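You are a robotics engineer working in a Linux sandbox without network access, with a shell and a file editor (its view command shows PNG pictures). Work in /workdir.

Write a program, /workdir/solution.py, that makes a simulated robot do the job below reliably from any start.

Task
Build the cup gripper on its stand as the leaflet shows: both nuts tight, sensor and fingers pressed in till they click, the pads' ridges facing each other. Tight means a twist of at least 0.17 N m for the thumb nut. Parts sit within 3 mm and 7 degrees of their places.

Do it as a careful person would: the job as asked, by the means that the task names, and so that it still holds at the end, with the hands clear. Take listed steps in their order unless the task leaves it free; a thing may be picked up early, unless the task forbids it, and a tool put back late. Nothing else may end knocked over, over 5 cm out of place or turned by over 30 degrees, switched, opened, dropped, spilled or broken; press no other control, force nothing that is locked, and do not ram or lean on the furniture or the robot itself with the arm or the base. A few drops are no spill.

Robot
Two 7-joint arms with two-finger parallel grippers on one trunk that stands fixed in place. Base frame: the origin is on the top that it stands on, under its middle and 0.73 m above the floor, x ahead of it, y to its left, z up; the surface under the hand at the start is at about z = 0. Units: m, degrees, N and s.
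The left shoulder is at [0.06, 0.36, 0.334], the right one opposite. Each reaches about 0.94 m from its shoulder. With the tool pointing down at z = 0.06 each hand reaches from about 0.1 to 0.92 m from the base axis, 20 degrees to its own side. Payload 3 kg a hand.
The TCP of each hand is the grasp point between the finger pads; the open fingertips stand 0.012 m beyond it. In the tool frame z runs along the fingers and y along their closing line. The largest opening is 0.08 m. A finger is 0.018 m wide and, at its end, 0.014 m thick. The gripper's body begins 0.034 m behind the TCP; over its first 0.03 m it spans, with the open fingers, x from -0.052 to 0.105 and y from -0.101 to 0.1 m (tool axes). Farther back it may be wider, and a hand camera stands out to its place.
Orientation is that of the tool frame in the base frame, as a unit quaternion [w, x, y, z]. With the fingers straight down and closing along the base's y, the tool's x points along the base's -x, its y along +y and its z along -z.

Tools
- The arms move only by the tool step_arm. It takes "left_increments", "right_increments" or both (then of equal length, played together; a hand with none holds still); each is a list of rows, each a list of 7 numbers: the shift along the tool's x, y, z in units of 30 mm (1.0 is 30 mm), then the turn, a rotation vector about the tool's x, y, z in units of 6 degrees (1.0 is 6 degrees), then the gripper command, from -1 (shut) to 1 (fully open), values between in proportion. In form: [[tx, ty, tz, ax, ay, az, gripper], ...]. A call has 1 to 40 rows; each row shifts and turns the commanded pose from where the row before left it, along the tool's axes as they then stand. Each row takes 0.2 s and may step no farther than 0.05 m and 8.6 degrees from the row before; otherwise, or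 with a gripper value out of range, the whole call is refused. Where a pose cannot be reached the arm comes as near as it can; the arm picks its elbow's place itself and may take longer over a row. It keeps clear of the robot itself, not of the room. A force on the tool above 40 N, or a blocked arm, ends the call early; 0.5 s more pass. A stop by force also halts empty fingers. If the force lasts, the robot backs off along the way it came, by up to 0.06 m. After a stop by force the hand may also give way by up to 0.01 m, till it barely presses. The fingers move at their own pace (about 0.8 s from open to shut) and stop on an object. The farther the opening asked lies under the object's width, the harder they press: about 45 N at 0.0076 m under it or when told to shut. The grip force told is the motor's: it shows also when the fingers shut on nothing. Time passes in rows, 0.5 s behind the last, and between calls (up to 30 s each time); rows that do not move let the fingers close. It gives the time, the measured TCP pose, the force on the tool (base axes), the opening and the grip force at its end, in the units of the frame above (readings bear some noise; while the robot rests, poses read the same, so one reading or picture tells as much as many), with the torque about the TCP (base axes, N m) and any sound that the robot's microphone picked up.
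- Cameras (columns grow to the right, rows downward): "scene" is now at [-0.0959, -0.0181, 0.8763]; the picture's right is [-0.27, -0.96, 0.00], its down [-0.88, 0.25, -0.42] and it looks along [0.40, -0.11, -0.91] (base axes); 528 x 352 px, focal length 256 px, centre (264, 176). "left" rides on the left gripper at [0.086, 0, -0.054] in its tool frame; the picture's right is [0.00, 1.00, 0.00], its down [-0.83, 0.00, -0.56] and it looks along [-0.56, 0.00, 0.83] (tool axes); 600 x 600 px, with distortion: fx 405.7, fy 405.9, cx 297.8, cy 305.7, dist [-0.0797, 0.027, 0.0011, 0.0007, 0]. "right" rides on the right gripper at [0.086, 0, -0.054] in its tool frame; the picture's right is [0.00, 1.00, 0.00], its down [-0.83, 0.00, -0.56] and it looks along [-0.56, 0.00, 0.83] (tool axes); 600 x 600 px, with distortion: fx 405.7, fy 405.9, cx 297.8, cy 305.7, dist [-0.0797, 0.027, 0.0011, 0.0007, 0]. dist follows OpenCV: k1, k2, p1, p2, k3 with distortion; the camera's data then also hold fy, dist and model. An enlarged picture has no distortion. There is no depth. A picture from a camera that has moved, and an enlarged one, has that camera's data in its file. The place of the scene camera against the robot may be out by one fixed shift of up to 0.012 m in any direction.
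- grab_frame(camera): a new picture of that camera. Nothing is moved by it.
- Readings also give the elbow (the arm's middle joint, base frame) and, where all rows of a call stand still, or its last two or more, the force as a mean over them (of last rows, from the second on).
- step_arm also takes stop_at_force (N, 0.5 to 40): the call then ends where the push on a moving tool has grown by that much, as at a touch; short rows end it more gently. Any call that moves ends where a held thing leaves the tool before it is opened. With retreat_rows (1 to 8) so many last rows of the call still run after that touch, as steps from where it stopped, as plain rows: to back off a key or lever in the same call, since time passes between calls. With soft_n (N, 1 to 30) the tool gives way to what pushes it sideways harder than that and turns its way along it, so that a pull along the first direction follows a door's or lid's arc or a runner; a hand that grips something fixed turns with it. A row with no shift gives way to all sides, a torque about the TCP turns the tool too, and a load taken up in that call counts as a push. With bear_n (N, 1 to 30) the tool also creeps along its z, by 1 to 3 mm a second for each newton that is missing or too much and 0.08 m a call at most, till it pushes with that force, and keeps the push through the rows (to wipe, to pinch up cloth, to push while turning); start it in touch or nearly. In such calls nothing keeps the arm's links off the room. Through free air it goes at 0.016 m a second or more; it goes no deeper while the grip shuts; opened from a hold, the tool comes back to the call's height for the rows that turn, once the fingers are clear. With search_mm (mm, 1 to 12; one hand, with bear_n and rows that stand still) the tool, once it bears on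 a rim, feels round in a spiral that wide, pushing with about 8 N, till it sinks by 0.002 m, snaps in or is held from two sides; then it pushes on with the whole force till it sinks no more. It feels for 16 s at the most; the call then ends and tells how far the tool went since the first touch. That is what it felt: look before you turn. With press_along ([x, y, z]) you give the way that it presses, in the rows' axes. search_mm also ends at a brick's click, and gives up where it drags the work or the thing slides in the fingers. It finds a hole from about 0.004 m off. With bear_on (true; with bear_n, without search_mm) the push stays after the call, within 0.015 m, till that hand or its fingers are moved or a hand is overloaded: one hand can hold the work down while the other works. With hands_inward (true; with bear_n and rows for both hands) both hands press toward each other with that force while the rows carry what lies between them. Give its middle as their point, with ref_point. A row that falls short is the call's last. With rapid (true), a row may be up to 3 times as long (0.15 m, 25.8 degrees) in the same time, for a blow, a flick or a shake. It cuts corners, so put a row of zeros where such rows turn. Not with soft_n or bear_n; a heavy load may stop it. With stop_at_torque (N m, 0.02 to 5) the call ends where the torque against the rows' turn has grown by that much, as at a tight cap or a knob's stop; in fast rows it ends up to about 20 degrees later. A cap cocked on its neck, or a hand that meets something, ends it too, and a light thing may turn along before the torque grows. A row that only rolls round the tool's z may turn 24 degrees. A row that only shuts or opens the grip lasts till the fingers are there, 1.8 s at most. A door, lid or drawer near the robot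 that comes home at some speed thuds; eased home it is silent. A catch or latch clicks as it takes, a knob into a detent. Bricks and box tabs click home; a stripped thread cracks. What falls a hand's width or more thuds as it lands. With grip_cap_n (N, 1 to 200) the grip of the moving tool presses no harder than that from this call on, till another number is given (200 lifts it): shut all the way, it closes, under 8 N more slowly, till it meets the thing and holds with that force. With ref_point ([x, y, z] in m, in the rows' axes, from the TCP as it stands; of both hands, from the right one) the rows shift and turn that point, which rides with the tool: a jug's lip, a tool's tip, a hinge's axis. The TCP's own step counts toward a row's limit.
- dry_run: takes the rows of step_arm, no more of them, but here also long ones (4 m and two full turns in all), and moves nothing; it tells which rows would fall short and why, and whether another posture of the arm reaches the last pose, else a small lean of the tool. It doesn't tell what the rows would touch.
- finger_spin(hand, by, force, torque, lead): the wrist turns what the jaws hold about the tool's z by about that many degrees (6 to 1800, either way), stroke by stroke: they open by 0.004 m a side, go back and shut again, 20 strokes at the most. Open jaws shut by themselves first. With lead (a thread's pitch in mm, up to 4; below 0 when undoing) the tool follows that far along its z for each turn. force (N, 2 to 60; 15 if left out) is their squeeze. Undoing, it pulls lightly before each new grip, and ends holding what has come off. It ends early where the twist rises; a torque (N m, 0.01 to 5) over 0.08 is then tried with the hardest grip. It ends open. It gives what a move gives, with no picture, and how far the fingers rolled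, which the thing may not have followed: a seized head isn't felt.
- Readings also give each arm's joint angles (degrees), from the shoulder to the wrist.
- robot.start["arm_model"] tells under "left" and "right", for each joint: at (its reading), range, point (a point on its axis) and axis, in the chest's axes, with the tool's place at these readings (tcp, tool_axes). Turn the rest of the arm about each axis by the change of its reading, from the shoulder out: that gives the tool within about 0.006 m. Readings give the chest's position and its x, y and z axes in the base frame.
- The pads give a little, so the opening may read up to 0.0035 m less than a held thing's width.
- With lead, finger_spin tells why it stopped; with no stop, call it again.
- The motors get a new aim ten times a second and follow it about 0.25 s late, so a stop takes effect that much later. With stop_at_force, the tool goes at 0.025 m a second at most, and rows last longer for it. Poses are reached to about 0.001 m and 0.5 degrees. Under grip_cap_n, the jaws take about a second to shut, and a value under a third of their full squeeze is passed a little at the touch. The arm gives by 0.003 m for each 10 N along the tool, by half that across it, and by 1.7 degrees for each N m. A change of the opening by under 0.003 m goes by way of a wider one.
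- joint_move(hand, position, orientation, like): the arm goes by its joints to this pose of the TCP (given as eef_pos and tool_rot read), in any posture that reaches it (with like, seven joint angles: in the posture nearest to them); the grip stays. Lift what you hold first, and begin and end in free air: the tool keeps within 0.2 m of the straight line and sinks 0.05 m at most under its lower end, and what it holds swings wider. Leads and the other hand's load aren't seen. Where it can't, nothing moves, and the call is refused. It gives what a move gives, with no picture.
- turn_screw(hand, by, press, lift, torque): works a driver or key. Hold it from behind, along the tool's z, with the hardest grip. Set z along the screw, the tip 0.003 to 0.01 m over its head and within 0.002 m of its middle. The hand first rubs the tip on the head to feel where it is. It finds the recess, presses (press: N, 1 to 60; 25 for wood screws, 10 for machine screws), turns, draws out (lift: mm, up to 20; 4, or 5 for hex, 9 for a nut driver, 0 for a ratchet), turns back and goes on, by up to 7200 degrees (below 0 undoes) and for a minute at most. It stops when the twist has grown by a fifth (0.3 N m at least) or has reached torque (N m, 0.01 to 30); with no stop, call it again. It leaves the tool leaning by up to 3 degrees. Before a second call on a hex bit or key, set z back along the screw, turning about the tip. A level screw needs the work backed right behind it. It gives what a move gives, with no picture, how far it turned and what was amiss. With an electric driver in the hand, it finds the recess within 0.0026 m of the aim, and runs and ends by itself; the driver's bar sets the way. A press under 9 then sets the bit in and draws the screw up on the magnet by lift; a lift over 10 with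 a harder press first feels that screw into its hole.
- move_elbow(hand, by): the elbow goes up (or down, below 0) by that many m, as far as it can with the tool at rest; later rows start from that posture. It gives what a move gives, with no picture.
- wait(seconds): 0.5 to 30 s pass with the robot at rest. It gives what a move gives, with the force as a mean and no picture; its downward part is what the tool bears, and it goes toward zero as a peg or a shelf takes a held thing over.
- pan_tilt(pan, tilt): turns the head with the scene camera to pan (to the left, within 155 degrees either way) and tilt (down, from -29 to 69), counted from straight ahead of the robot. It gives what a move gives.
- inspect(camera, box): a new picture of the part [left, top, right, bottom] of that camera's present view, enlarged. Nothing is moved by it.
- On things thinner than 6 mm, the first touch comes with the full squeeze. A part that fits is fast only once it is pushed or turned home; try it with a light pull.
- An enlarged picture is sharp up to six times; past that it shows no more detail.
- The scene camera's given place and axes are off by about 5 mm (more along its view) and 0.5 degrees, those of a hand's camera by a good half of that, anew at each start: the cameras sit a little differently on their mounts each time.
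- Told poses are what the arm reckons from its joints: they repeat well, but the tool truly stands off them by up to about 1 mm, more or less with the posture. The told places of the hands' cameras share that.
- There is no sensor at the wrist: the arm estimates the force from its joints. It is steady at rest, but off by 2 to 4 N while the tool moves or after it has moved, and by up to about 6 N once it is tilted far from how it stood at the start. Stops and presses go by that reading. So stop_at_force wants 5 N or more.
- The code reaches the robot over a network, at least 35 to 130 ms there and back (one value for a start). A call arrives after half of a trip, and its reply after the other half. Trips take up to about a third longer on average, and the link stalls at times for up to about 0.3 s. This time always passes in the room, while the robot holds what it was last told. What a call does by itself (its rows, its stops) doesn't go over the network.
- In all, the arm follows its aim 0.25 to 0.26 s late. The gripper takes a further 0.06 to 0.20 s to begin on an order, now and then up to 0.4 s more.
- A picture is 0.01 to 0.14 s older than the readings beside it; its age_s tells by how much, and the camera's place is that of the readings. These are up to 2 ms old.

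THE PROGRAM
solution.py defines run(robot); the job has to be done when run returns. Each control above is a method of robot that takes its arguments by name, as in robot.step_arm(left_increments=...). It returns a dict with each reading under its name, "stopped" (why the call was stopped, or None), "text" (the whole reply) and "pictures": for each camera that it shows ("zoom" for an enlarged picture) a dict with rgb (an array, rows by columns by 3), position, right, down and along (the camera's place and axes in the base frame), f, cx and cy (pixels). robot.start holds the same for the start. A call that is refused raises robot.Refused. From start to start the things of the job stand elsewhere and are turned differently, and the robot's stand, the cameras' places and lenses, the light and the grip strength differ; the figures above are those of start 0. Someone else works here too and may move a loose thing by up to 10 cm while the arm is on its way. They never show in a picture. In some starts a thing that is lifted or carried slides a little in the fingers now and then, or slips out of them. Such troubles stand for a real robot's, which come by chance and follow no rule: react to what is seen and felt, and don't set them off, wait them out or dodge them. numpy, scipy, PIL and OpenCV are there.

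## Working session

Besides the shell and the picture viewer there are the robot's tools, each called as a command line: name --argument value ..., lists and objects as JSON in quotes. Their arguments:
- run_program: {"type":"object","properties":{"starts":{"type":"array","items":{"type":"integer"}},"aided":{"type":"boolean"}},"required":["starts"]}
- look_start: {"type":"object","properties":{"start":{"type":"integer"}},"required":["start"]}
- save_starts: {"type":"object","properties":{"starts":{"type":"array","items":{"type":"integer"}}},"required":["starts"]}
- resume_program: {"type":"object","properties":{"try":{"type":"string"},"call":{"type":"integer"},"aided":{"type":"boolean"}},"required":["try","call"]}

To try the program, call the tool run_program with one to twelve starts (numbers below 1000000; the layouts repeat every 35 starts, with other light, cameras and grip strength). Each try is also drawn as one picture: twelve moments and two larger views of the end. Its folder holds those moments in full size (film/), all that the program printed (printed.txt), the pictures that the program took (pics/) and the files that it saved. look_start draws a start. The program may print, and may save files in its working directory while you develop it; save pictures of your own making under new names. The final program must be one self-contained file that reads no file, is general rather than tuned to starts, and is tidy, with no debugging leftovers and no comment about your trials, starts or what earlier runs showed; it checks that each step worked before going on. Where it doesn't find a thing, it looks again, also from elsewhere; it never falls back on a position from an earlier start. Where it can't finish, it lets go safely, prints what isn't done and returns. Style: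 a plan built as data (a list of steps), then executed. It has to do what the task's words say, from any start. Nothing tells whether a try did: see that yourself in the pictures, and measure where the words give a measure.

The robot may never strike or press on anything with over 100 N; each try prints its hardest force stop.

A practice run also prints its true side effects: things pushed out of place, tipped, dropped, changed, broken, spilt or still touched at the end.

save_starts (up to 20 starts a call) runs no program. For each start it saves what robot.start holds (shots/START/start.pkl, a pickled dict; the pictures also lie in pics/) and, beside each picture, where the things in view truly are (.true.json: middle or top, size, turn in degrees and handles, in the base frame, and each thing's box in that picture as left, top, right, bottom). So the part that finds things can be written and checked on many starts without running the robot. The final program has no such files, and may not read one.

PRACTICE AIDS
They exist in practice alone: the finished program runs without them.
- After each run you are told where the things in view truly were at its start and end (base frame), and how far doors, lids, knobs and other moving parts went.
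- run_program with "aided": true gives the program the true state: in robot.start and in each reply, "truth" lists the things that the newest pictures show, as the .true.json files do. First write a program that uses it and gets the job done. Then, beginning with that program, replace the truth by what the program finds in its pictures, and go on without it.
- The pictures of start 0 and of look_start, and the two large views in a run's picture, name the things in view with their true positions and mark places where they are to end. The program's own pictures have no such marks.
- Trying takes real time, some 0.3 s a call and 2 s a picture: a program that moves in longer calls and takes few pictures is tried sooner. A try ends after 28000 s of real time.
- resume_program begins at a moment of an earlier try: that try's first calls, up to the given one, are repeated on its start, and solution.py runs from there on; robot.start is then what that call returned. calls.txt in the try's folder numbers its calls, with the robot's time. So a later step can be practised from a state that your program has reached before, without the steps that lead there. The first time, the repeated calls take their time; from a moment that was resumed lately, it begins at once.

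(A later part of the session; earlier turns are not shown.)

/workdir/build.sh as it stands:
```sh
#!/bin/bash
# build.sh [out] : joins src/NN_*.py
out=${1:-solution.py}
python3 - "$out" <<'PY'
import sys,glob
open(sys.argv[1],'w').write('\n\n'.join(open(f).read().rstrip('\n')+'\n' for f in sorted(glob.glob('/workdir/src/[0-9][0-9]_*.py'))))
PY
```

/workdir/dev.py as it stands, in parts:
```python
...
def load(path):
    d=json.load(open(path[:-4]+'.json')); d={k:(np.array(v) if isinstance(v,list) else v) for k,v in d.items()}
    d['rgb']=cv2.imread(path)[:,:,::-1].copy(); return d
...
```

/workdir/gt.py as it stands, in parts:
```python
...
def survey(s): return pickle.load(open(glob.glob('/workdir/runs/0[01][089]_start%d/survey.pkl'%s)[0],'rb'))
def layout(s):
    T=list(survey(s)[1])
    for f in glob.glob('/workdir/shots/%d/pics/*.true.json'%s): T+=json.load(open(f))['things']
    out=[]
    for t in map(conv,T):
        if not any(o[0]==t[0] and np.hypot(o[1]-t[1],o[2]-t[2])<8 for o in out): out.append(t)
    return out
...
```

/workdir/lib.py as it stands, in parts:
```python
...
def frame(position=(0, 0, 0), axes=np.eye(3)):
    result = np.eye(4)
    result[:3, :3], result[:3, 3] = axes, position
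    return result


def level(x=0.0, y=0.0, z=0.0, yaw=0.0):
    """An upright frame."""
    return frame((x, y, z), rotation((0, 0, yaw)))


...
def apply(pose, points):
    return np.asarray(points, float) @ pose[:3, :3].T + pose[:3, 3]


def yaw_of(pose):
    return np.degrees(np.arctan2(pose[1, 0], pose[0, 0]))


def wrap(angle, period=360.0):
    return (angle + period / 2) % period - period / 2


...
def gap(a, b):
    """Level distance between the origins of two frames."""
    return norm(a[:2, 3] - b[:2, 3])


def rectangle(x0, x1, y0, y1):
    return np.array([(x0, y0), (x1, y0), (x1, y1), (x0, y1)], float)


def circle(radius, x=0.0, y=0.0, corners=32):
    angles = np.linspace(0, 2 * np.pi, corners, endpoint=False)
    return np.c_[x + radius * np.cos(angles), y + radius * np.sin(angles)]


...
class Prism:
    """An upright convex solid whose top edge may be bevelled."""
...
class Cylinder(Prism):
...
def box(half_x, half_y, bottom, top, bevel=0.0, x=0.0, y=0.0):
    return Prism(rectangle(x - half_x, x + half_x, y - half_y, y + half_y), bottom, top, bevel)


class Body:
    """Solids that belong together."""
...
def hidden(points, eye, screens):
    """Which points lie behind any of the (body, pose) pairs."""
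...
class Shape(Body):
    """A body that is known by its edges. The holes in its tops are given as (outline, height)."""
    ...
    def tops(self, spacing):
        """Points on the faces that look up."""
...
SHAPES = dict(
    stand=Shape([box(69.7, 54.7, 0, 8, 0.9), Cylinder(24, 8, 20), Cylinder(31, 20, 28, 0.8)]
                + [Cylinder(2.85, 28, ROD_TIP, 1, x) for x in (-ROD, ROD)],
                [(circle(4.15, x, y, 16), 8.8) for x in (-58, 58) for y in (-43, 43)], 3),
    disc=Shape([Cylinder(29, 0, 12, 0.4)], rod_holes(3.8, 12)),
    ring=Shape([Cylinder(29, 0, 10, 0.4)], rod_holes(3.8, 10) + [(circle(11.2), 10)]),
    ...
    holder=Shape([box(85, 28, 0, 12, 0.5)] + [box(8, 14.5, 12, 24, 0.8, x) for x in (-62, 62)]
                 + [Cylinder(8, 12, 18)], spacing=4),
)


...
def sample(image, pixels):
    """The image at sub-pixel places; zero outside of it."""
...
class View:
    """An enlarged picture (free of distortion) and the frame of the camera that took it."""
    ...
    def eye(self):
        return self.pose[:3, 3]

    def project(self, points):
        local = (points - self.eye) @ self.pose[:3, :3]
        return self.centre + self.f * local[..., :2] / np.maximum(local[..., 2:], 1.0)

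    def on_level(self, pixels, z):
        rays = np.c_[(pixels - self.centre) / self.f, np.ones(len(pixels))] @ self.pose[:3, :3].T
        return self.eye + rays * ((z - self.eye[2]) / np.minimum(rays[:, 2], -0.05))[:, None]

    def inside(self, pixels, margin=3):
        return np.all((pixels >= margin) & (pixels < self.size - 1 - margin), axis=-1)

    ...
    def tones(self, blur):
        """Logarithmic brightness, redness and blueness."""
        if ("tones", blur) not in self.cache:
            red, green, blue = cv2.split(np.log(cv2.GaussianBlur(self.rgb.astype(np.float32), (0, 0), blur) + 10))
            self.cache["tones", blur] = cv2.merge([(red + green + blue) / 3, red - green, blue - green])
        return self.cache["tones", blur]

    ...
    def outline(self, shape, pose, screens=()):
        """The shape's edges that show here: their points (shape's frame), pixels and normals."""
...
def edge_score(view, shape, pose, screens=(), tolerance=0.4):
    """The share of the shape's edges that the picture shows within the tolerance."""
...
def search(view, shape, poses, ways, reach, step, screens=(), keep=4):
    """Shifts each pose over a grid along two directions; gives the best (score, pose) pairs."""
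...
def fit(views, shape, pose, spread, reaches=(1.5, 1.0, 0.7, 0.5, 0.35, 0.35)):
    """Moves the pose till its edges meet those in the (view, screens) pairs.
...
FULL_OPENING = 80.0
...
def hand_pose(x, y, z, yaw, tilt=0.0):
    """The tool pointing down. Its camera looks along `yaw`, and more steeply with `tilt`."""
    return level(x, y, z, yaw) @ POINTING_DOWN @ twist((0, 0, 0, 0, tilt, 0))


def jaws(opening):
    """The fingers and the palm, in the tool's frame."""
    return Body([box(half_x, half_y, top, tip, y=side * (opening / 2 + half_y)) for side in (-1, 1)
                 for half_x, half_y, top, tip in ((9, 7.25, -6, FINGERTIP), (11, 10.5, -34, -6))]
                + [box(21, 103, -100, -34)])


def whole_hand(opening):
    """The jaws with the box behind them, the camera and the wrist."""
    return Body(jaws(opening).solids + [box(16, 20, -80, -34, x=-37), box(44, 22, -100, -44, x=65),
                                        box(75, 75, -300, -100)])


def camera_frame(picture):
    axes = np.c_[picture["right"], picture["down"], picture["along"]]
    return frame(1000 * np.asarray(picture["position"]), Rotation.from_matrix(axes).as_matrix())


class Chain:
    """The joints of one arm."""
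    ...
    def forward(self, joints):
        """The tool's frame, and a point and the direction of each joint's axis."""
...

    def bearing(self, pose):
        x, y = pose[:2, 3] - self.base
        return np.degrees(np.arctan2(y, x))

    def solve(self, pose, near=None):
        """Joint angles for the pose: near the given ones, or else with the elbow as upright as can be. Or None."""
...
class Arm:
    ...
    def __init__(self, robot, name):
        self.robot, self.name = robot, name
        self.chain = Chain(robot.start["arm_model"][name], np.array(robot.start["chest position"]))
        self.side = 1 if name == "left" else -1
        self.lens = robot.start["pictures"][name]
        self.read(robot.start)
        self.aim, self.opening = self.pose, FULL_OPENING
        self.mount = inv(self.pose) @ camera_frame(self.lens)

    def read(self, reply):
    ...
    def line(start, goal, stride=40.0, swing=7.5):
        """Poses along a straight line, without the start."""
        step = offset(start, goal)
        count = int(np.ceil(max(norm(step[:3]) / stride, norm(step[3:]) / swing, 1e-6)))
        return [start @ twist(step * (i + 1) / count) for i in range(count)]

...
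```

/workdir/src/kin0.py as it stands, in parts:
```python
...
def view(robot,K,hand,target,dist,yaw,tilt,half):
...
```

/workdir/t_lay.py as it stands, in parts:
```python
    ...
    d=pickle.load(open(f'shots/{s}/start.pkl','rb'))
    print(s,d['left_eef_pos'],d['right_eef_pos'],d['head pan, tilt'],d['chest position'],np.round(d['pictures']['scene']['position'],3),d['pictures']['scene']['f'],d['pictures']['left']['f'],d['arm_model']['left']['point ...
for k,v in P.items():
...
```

View /workdir/v/a.png

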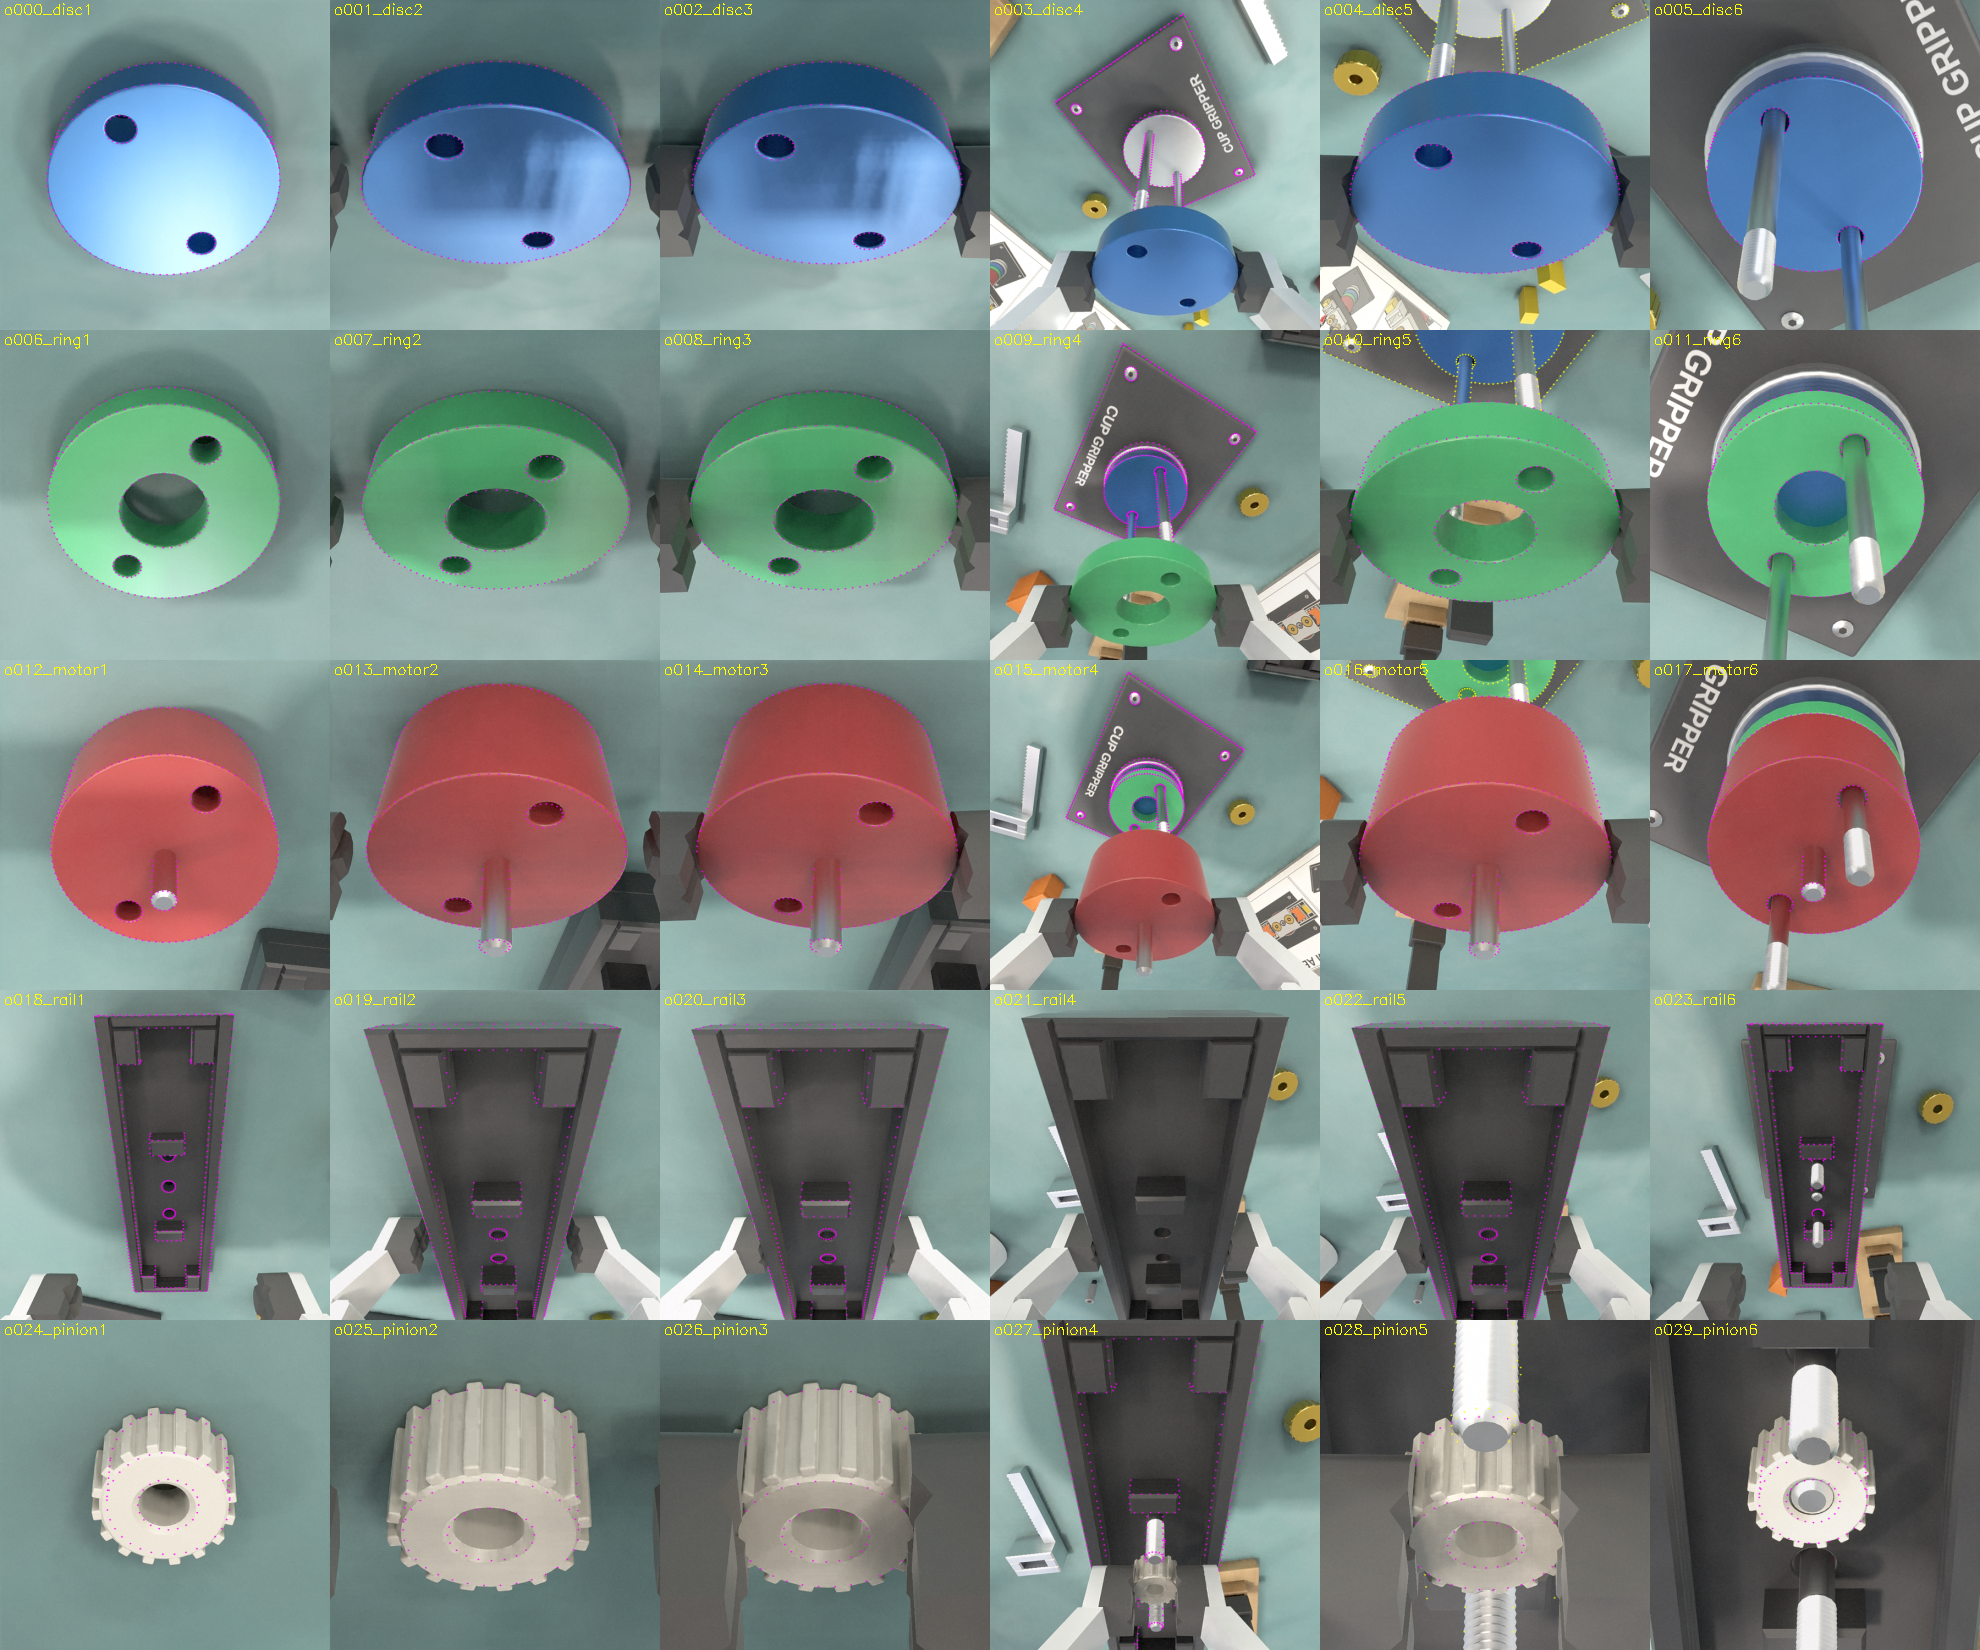

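```bash
cd /workdir
cat > t_col.py <<'E'
from dev import *
from lib import *
import gt,pickle,collections
LAY=pickle.load(open('v/layouts.pkl','rb'))
D=collections.defaultdict(list); mats=[]
for s in range(35):
    V,_=gt.survey(s)
    for kind,p,tool in V[1:]:
        v=View(p,camera_frame(p)); T=v.tones(1.0)
        teal=(T[...,1]<-.12)&(abs(T[...,2])<.2)
        if teal.mean()<.15: continue
        mat=np.median(T[teal],axis=0); mats.append((kind=='scene',*mat))
        for k,x,y,z,yaw,tilt in LAY[s]:
            if k not in SHAPES or tilt or kind=='scene' and abs(y)>250: continue
            S=SHAPES[k]; P=level(x,y,z,yaw)
            if not v.inside(v.project(apply(P,S.corners))).all(): continue
            c=search(v,S,[P],np.eye(3)[:2],12,1.5)
            if not c or c[0][0]<.2: continue
            px=v.project(apply(c[0][1],S.tops(2.)))
            D[k].append(np.median(sample(T,px),axis=0)-mat)
pickle.dump((D,mats),open('v/col.pkl','wb'))
m=np.array(mats); print('mat',np.percentile(m[m[:,0]==1][:,1:],(1,50,99),axis=0).T.ravel(),np.percentile(m[m[:,0]==0][:,1:],(1,50,99),axis=0).T.ravel())
for k,d in D.items(): print('%7s'%k,len(d),*np.percentile(d,(1,5,50,95,99),axis=0).T)
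E
time python3 t_col.py
```

```text
mat [ 4.48  4.68  4.89 -0.34 -0.26 -0.2  -0.07 -0.01  0.04] [ 4.12  4.71  5.03 -0.29 -0.23 -0.15 -0.07 -0.02  0.06]
   disc 90 [-0.49 -0.41 -0.22  0.46  0.57] [-0.34 -0.33 -0.29 -0.19 -0.14] [0.2  0.28 0.5  0.55 0.56]
   ring 74 [-0.34 -0.22 -0.03  0.18  0.41] [-0.66 -0.65 -0.61 -0.23 -0.01] [-0.52 -0.51 -0.5  -0.36 -0.27]
  motor 55 [-0.4  -0.35 -0.26  0.04  0.13] [0.72 0.79 1.11 1.21 1.24] [-0.07 -0.05 -0.01  0.02  0.03]
  slide 169 [-0.14  0.13  0.36  0.82  0.88] [0.08 0.2  0.25 0.29 0.31] [-0.05 -0.03  0.01  0.05  0.07]
  cover 78 [0.14 0.18 0.3  0.72 0.79] [0.21 0.22 0.25 0.28 0.29] [-0.02 -0.01  0.02  0.04  0.05]
   rail 67 [-0.99 -0.95 -0.72 -0.36 -0.3 ] [0.25 0.26 0.28 0.31 0.32] [-0.04 -0.04 -0.    0.02  0.04]
   stop 199 [-0.27 -0.14  0.06  0.16  0.22] [0.01 0.41 0.44 0.46 0.47] [-1.54 -1.49 -1.35 -1.18 -0.02]
    nut 235 [-0.59 -0.52 -0.32  0.52  0.74] [0.23 0.33 0.48 0.53 0.55] [-1.05 -1.03 -0.9  -0.54 -0.28]
 pinion 106 [0.28 0.49 0.64 0.73 0.76] [0.22 0.26 0.28 0.31 0.31] [-0.07 -0.06 -0.06 -0.04 -0.03]
 finger 184 [-1.04 -0.98 -0.79 -0.54 -0.4 ] [0.21 0.23 0.27 0.31 0.33] [-0.06 -0.05 -0.01  0.01  0.02]
 sensor 82 [-0.29 -0.14  0.13  0.25  0.31] [0.19 0.24 0.27 0.29 0.31] [-0.01  0.    0.02  0.03  0.04]
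    pad 184 [-0.29 -0.23 -0.04  0.03  0.07] [0.03 0.88 0.94 0.98 0.99] [-0.87 -0.85 -0.75 -0.65 -0.01]
 holder 43 [-0.19 -0.14  0.06  0.14  0.23] [0.44 0.45 0.49 0.51 0.52] [-0.36 -0.36 -0.34 -0.31 -0.29]
real	0m24.026s
user	0m22.537s
sys	0m1.545s
```

```bash
cd /workdir && python3 - <<'E'
from dev import *
from lib import *
import pickle
for s in (0,7):
    st=pickle.load(open('shots/%d/start.pkl'%s,'rb'))
    c=Chain(st['arm_model']['left'],np.array(st['chest position']))
    print(c.forward(c.rest)[1].round(0).tolist(),c.range.tolist(), st['left_eef_pos'],st['right_eef_pos'])
import gt
V,_=gt.survey(6)
ims=[]
# ortho mosaic of the scene picture
p=V[0][1]
for i in (1,2,3):
    v=View(V[i][1],camera_frame(V[i][1]))
    xs,ys=np.meshgrid(np.arange(300,-150,-1.),np.arange(0,1))
    X,Y=np.meshgrid(np.arange(300,-100,-1.),np.arange(600,-600,-1.),indexing='ij')
    ims.append(sample(v.rgb,v.project(np.stack([X,Y,0*X],-1))))
im=np.max(ims,0)[:,:,::-1].copy()
for x in range(-100,301,50): cv2.line(im,(0,300-x),(1200,300-x),(0,255,255),1); cv2.putText(im,str(x),(0,300-x+12),0,.4,(0,0,255))
for y in range(-600,601,50): cv2.line(im,(600-y,0),(600-y,400),(0,255,255),1); cv2.putText(im,str(y),(600-y,12),0,.4,(0,0,255))
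cv2.imwrite('v/a.png',im)
E
```

```text
[[60.0, 360.0, 334.0], [60.0, 360.0, 334.0], [103.0, 334.0, 646.0], [169.0, 287.0, 633.0], [481.0, 62.0, 553.0], [481.0, 62.0, 553.0], [552.0, 11.0, 446.0]] [[-164.0, 164.0], [-99.0, 99.0], [-164.0, 164.0], [6.0, 174.0], [-164.0, 164.0], [-33.0, 179.0], [-209.0, 119.0]] [0.5521, 0.0112, 0.3461] [0.382, -0.4354, 0.3497]
[[60.0, 360.0, 334.0], [60.0, 360.0, 334.0], [66.0, 358.0, 650.0], [140.0, 322.0, 648.0], [466.0, 165.0, 495.0], [466.0, 165.0, 495.0], [545.0, 127.0, 388.0]] [[-164.0, 164.0], [-99.0, 99.0], [-164.0, 164.0], [6.0, 174.0], [-164.0, 164.0], [-33.0, 179.0], [-209.0, 119.0]] [0.545, 0.1271, 0.2874] [0.6069, -0.2559, 0.3609]
```

View /workdir/v/a.png

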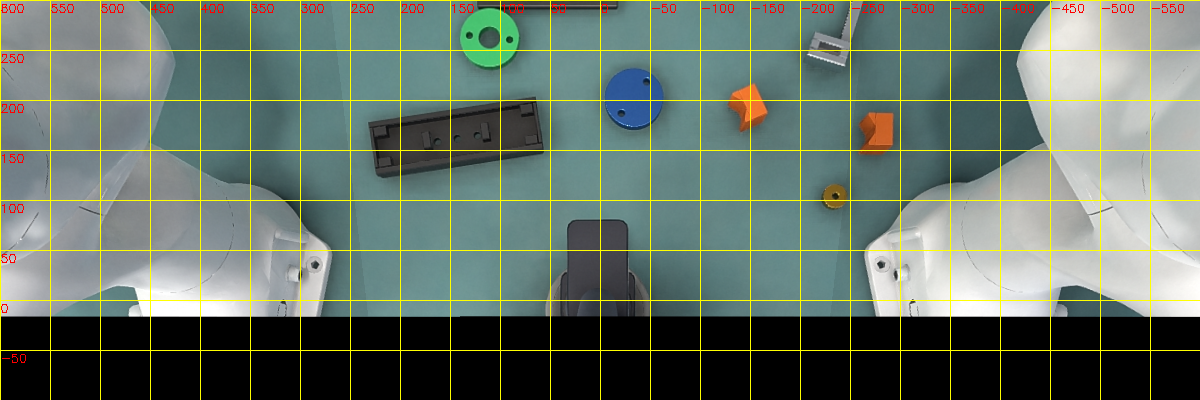

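```bash
cd /workdir && python3 - <<'E'
p='/workdir/src/40_arm.py'; s=open(p).read()
s=s.replace('''    def bearing(self, pose):''','''    def links(self, joints):
        """Roomy (body, pose) pairs round the upper arm, the forearm and the hand."""
        tool, points, _ = self.forward(joints)
        pairs = []
        for a, b, radius in ((points[1], points[3], 115), (points[3], points[5], 100), (points[5], points[6], 75)):
            axes = Rotation.align_vectors([b - a], [(0, 0, 1)])[0].as_matrix()
            pairs.append((Body([Prism(circle(radius, corners=8), -80, norm(b - a) + 80)]), frame(a, axes)))
        return pairs + [(whole_hand(FULL_OPENING), tool)]

    def bearing(self, pose):''')
open(p,'w').write(s)
E
cat > src/35_detect.py <<'E'
# ---------------------------------------------------------- finding things

TABLE = np.array([(-10.0, -640.0), (800.0, 640.0)])
MAT_REDNESS = -0.26
CELL = 2.0
FLAT = np.eye(3)[:2]


@dataclass(frozen=True)
class Looks:
    """Redness and blueness, brightness against the mat, and the turn after which a thing looks the same."""
    chroma: tuple
    brightness: tuple = (-9, 9)
    period: float = 180


GREY = (0, 0)
LOOKS = dict(
    stand=Looks(GREY), rail=Looks(GREY, (-9, 0)), holder=Looks((0.23, -0.34)), notebook=Looks(GREY, (-9, 0)),
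    disc=Looks((-0.55, 0.5)), ring=Looks((-0.86, -0.5)), motor=Looks((0.85, 0)),
    cover=Looks(GREY, (-0.35, 9)), slide=Looks(GREY, (-0.45, 9), 360), finger=Looks(GREY, (-9, -0.1)),
    pad=Looks((0.68, -0.75), period=360), stop=Looks((0.18, -1.35)), nut=Looks((0.22, -0.9), period=0),
    pinion=Looks(GREY, (0.2, 9), 0), sensor=Looks(GREY, (-0.6, 9), 0),
)


@dataclass(eq=False)
class Thing:
    kind: str
    pose: np.ndarray
    score: float = 0.0

    @property
    def shape(self):
        return SHAPES[self.kind]

    @property
    def solid(self):
        return self.shape, self.pose

    @property
    def middle(self):
        return apply(self.pose, self.shape.middle)

    @property
    def corners(self):
        return apply(self.pose, self.shape.corners)

    @property
    def cloud(self):
        return apply(self.pose, self.shape.cloud)


def colours(view):
    """The view's tones, with the brightness told against the mat and the colour cast taken out."""
    if "colours" not in view.cache:
        tones = view.tones(1.0)
        mat = tones[(tones[..., 1] < -0.12) & (tones[..., 1] > -0.45) & (abs(tones[..., 2]) < 0.15)]
        usual = np.median(mat, axis=0) if len(mat) > tones.size / 30 else (4.7, MAT_REDNESS, 0)
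        view.cache["colours"] = tones - np.float32(usual) + np.float32((0, MAT_REDNESS, 0))
    return view.cache["colours"]


def likeness(view, looks):
    """For each pixel, from 0 to 1, how well it suits these looks. Glare may wash a colour out."""
    if looks not in view.cache:
        brightness, chroma = colours(view)[..., 0], colours(view)[..., 1:]
        own = np.float32(looks.chroma)
        strength = np.clip(chroma @ own / (own @ own + 1e-6), 0.5, 1.15)
        miss = norm(chroma - strength[..., None] * own, axis=2) / (0.13 + 0.06 * norm(own))
        lit = np.minimum(brightness - looks.brightness[0], looks.brightness[1] - brightness)
        view.cache[looks] = np.float32(np.clip(lit / 0.2 + 0.5, 0, 1) / (1 + miss ** 6))
    return view.cache[looks]


def footprint(shape, pose):
    """A filter that answers 1 to the shape's outline seen from above with nothing like it around."""
    half = int(shape.radius / CELL) + 5
    inner = np.zeros((2 * half + 1,) * 2, np.uint8)
    for solid in shape.solids:
        cells = (apply(pose, solid.corners)[:, 1::-1] / CELL + half) * 16
        cv2.fillConvexPoly(inner, cv2.convexHull(np.int32(cells)), 1, shift=4)
    near, far = (cv2.dilate(inner, cv2.getStructuringElement(cv2.MORPH_ELLIPSE, (size, size))) for size in (3, 9))
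    core = cv2.erode(inner, np.ones((2, 2), np.uint8))
    return np.float32(core / core.sum() - 0.9 * (far - near) / (far - near).sum())


def turns(shape, period):
    """Yaws that lie close enough together for a coarse search."""
    return np.linspace(0, period, max(1, round(period * shape.radius / 300)), endpoint=False)


def blobs(view, kind, rest, period, count):
    """Poses at which the picture has the thing's colour in about its outline."""
    shape, frame_of_view = SHAPES[kind], rectangle(0, view.size[0], 0, view.size[1])
    centred = frame(-apply(rest, shape.middle) * (1, 1, 0)) @ rest
    height = np.median(apply(rest, shape.cloud)[:, 2]) * 1.3
    reach = view.on_level(frame_of_view, height)[:, :2]
    low, high = np.maximum(reach.min(axis=0), TABLE[0]), np.minimum(reach.max(axis=0), TABLE[1])
    if np.any(high < low + 10 * CELL):
        return []
    xs, ys = (np.arange(low[i], high[i], CELL) for i in (0, 1))
    pixels = view.project(np.stack(np.broadcast_arrays(xs[:, None], ys, height), axis=-1))
    plan = sample(likeness(view, LOOKS[kind]), pixels)
    if plan.sum() < 8:
        return []
    yaws = turns(shape, period)
    answers = np.array([cv2.filter2D(plan, -1, footprint(shape, level(yaw=yaw) @ centred), borderType=0)
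                        for yaw in yaws])
    best, found = answers.max(axis=0), []
    while len(found) < count and best.max() > 0.35:
        i, j = np.unravel_index(best.argmax(), best.shape)
        found.append(level(xs[i], ys[j], 0, yaws[answers[:, i, j].argmax()]) @ centred)
        cv2.circle(best, (int(j), int(i)), int(0.5 * shape.radius / CELL) + 3, 0, -1)
    return found


def turned(pose, shape, yaw):
    """The pose, turned about the upright through the shape's middle."""
    pivot = frame(apply(pose, shape.middle))
    return pivot @ level(yaw=yaw) @ inv(pivot) @ pose


def pin_down(view, kind, pose, period, screens, reach=7.0):
    """The thing where its edges fit best near that pose, with a score from 0 to 1."""
    shape = SHAPES[kind]
    fine = 80 / shape.radius
    if period == 0:
        yaws = [0]
    elif shape.radius < 50:
        yaws = np.arange(0, period, 3 * fine)
    else:
        yaws = np.r_[np.arange(-4, 5) * fine, 180 + np.arange(-4, 5) * fine if period > 180 else []]
    best = Thing(kind, pose)
    for _, guess in search(view, shape, [turned(pose, shape, yaw) for yaw in yaws], FLAT, reach, 1.4, screens, 2):
        guess = fit([(view, screens)], shape, guess, (5, 5, 0.5, 0, 0, 9 if period else 0), (2, 1.4, 1, 0.7, 0.5))
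        score = rating(view, kind, guess, screens)
        if score > best.score:
            best = Thing(kind, guess, score)
    return best


def rating(view, kind, pose, screens):
    """How well both the edges and the colour bear out a thing at this pose; 0 where too little of it shows."""
    shape = SHAPES[kind]
    points = apply(pose, shape.cloud[::1 + len(shape.cloud) // 300])
    pixels = view.project(points)
    shown = view.inside(pixels) & ~hidden(points, view.eye, screens)
    if shown.mean() < 0.6:
        return 0.0
    colour = sample(likeness(view, LOOKS[kind]), pixels[shown]).mean()
    return edge_score(view, shape, pose, screens, 0.5) * min(1.0, colour / 0.6) * (0.5 + 0.5 * shown.mean())


def detect(view, kind, screens, rest=np.eye(4), count=4):
    """Where the view may show things of this kind."""
    period = LOOKS[kind].period
    guesses = [pose for pose in blobs(view, kind, rest, period, count + 4)
               if not hidden(apply(pose, [SHAPES[kind].middle]), view.eye, screens)[0]]
    return [pin_down(view, kind, pose, period, screens) for pose in guesses[:count]]
E
python3 - <<'E'
p='/workdir/src/20_parts.py'; s=open(p).read()
s=s.replace("+ [Cylinder(8, 12, 18)], spacing=4),\n","+ [Cylinder(8, 12, 18)], spacing=4),\n    notebook=Shape([box(77, 105, 0, 13)], spacing=6),\n")
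s+='''
ROBOT = Shape([box(60, 60, 0, 900, x=-10)] + [solid for y in (-360, 360) for solid in (
    box(85, 98, 0, 60, x=-15, y=y), Prism(circle(76, 60, y, 12), 0, 190), Prism(circle(125, 60, y, 12), 190, 420))],
    spacing=50)
'''
open(p,'w').write(s)
E
./build.sh lib.py; cat > t_det.py <<'E'
from dev import *
from lib import *
import gt,pickle,collections,sys,time
cv2.setNumThreads(1)
LAY=pickle.load(open('v/layouts.pkl','rb'))
def park(side):
    b=np.radians(60); return hand_pose(60+420*np.cos(b),side*(360+420*np.sin(b)),380,60*side)
res={}
for s in range(int(sys.argv[1]),35,2):
    st=pickle.load(open('shots/%d/start.pkl'%s,'rb')); t0=time.time()
    ch={n:Chain(st['arm_model'][n],np.array(st['chest position'])) for n in('left','right')}
    links={n:ch[n].links(ch[n].solve(park(1 if n=='left' else -1))) for n in ch}
    V,_=gt.survey(s); R=[]
    for i,(cam,p,tool) in enumerate(V):
        if i==0: continue
        v=View(p,camera_frame(p))
        sc=[(ROBOT,np.eye(4))]+sum([links[n] for n in ch if n!=cam],[])+([(jaws(80),tool)] if tool is not None else [])
        for k in LOOKS:
            if k=='finger': continue
            for t in detect(v,k,sc): R.append((i,cam,k,t.pose,t.score))
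    res[s]=R; print(s,len(R),round(time.time()-t0),end='; ',flush=True)
pickle.dump(res,open('v/det%s.pkl'%sys.argv[1],'wb'))
E
export OMP_NUM_THREADS=1; (timeout 560 python3 t_det.py 0 & timeout 560 python3 t_det.py 1; wait)
```

```text
1 182 30; 0 205 33; 3 197 32; 2 214 33; 5 198 32; 4 199 32; 7 170 32; 6 186 33; 9 197 33; 8 194 33; 11 195 32; 10 212 33; 13 180 29; 12 205 31; 15 171 29; 14 198 30; 17 190 31; 16 212 32; 19 170 29; 18 206 31; 21 171 29; 20 186 30; 23 188 29; 22 214 32; 25 180 30; 24 218 32; 27 182 30; 26 191 32; 29 203 31; 28 184 31; 31 186 30; 30 190 31; 33 203 30; 32 187 30; 
```

```bash
cd /workdir && cat > t_det2.py <<'E'
from dev import *
from lib import *
import gt,pickle,collections,sys
LAY=pickle.load(open('v/layouts.pkl','rb'))
res={**pickle.load(open('v/det0.pkl','rb')),**pickle.load(open('v/det1.pkl','rb'))}
good=collections.defaultdict(list);bad=collections.defaultdict(list);miss=[];unk=[]
for s in range(35):
    R=res[s]; used=set()
    for k,x,y,z,yaw,tilt in LAY[s]:
        if k in('finger','leaflet'): continue
        m=[j for j,r in enumerate(R) if r[2]==k and np.hypot(r[3][0,3]-x,r[3][1,3]-y)<16]; used|=set(m)
        b=max([R[j][4] for j in m],default=0); good[k].append(b)
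        if b<.45: miss.append((s,k,int(x),int(y),round(b,2)))
        if m and LOOKS[k].period:
            j=max(m,key=lambda j:R[j][4]); e=wrap(yaw_of(R[j][3])-yaw,LOOKS[k].period)
            if abs(e)>5: unk.append((s,k,round(e),round(b,2)))
    st=max([r for r in R if r[2]=='stand'],key=lambda r:r[4]); good['stand'].append(st[4])
    print(s,st[3][:2,3].round(),round(wrap(yaw_of(st[3]),180)),end='; ')
    for j,r in enumerate(R):
        if j not in used and not (r[2]=='stand' and gap(r[3],st[3])<16): bad[r[2]].append((round(r[4],2),s,r[0],int(r[3][0,3]),int(r[3][1,3])))
print()
for k in good: print(k,np.percentile(good[k],(0,10,50)),'false',sorted(bad[k])[::-1][:7])
print('miss',miss);print('yaw',unk)
E
python3 t_det2.py
```

```text
Traceback (most recent call last):
  File "/workdir/t_det2.py", line 5, in <module>
    res={**pickle.load(open('v/det0.pkl','rb')),**pickle.load(open('v/det1.pkl','rb'))}
                       ~~~~^^^^^^^^^^^^^^^^^^^
FileNotFoundError: [Errno 2] No such file or directory: 'v/det0.pkl'
```

```bash
cd /workdir && export OMP_NUM_THREADS=1; sed -i 's/range(int(sys.argv\[1\]),35,2)/range(int(sys.argv[1]),35,int(sys.argv[2]))/' t_det.py && python3 -m cProfile -s tottime t_det.py 0 40 | head -22 | cut -c1-150
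```

```text
0 205 35;          9834580 function calls (9819907 primitive calls) in 35.873 seconds

   Ordered by: internal time

   ncalls  tottime  percall  cumtime  percall filename:lineno(function)
     7394   16.518    0.002   16.518    0.002 {filter2D}
   473043    4.488    0.000    4.488    0.000 {method 'reduce' of 'numpy.ufunc' objects}
   149530    2.994    0.000    5.484    0.000 lib.py:112(hides)
    12523    1.231    0.000    1.235    0.000 lib.py:334(project)
      552    0.856    0.002    1.830    0.003 lib.py:518(likeness)
    40495    0.817    0.000    8.772    0.000 lib.py:186(hides)
    44012    0.491    0.000    1.600    0.000 numeric.py:1556(cross)
      205    0.447    0.002    8.002    0.039 lib.py:410(search)
     5209    0.435    0.000    0.435    0.000 {remap}
   122215    0.425    0.000    0.445    0.000 lib.py:47(apply)
   268796    0.393    0.000    0.620    0.000 numeric.py:1420(normalize_axis_tuple)
   107688    0.345    0.000    1.519    0.000 _linalg.py:2623(norm)
     7394    0.329    0.000    0.978    0.000 lib.py:530(footprint)
     2029    0.287    0.000    0.690    0.000 lib.py:385(nearest_edges)
   134065    0.271    0.000    1.008    0.000 numeric.py:1482(moveaxis)
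    14788    0.260    0.000    0.260    0.000 {dilate}
     2952    0.238    0.000    0.337    0.000 lib.py:154(limbs)
```

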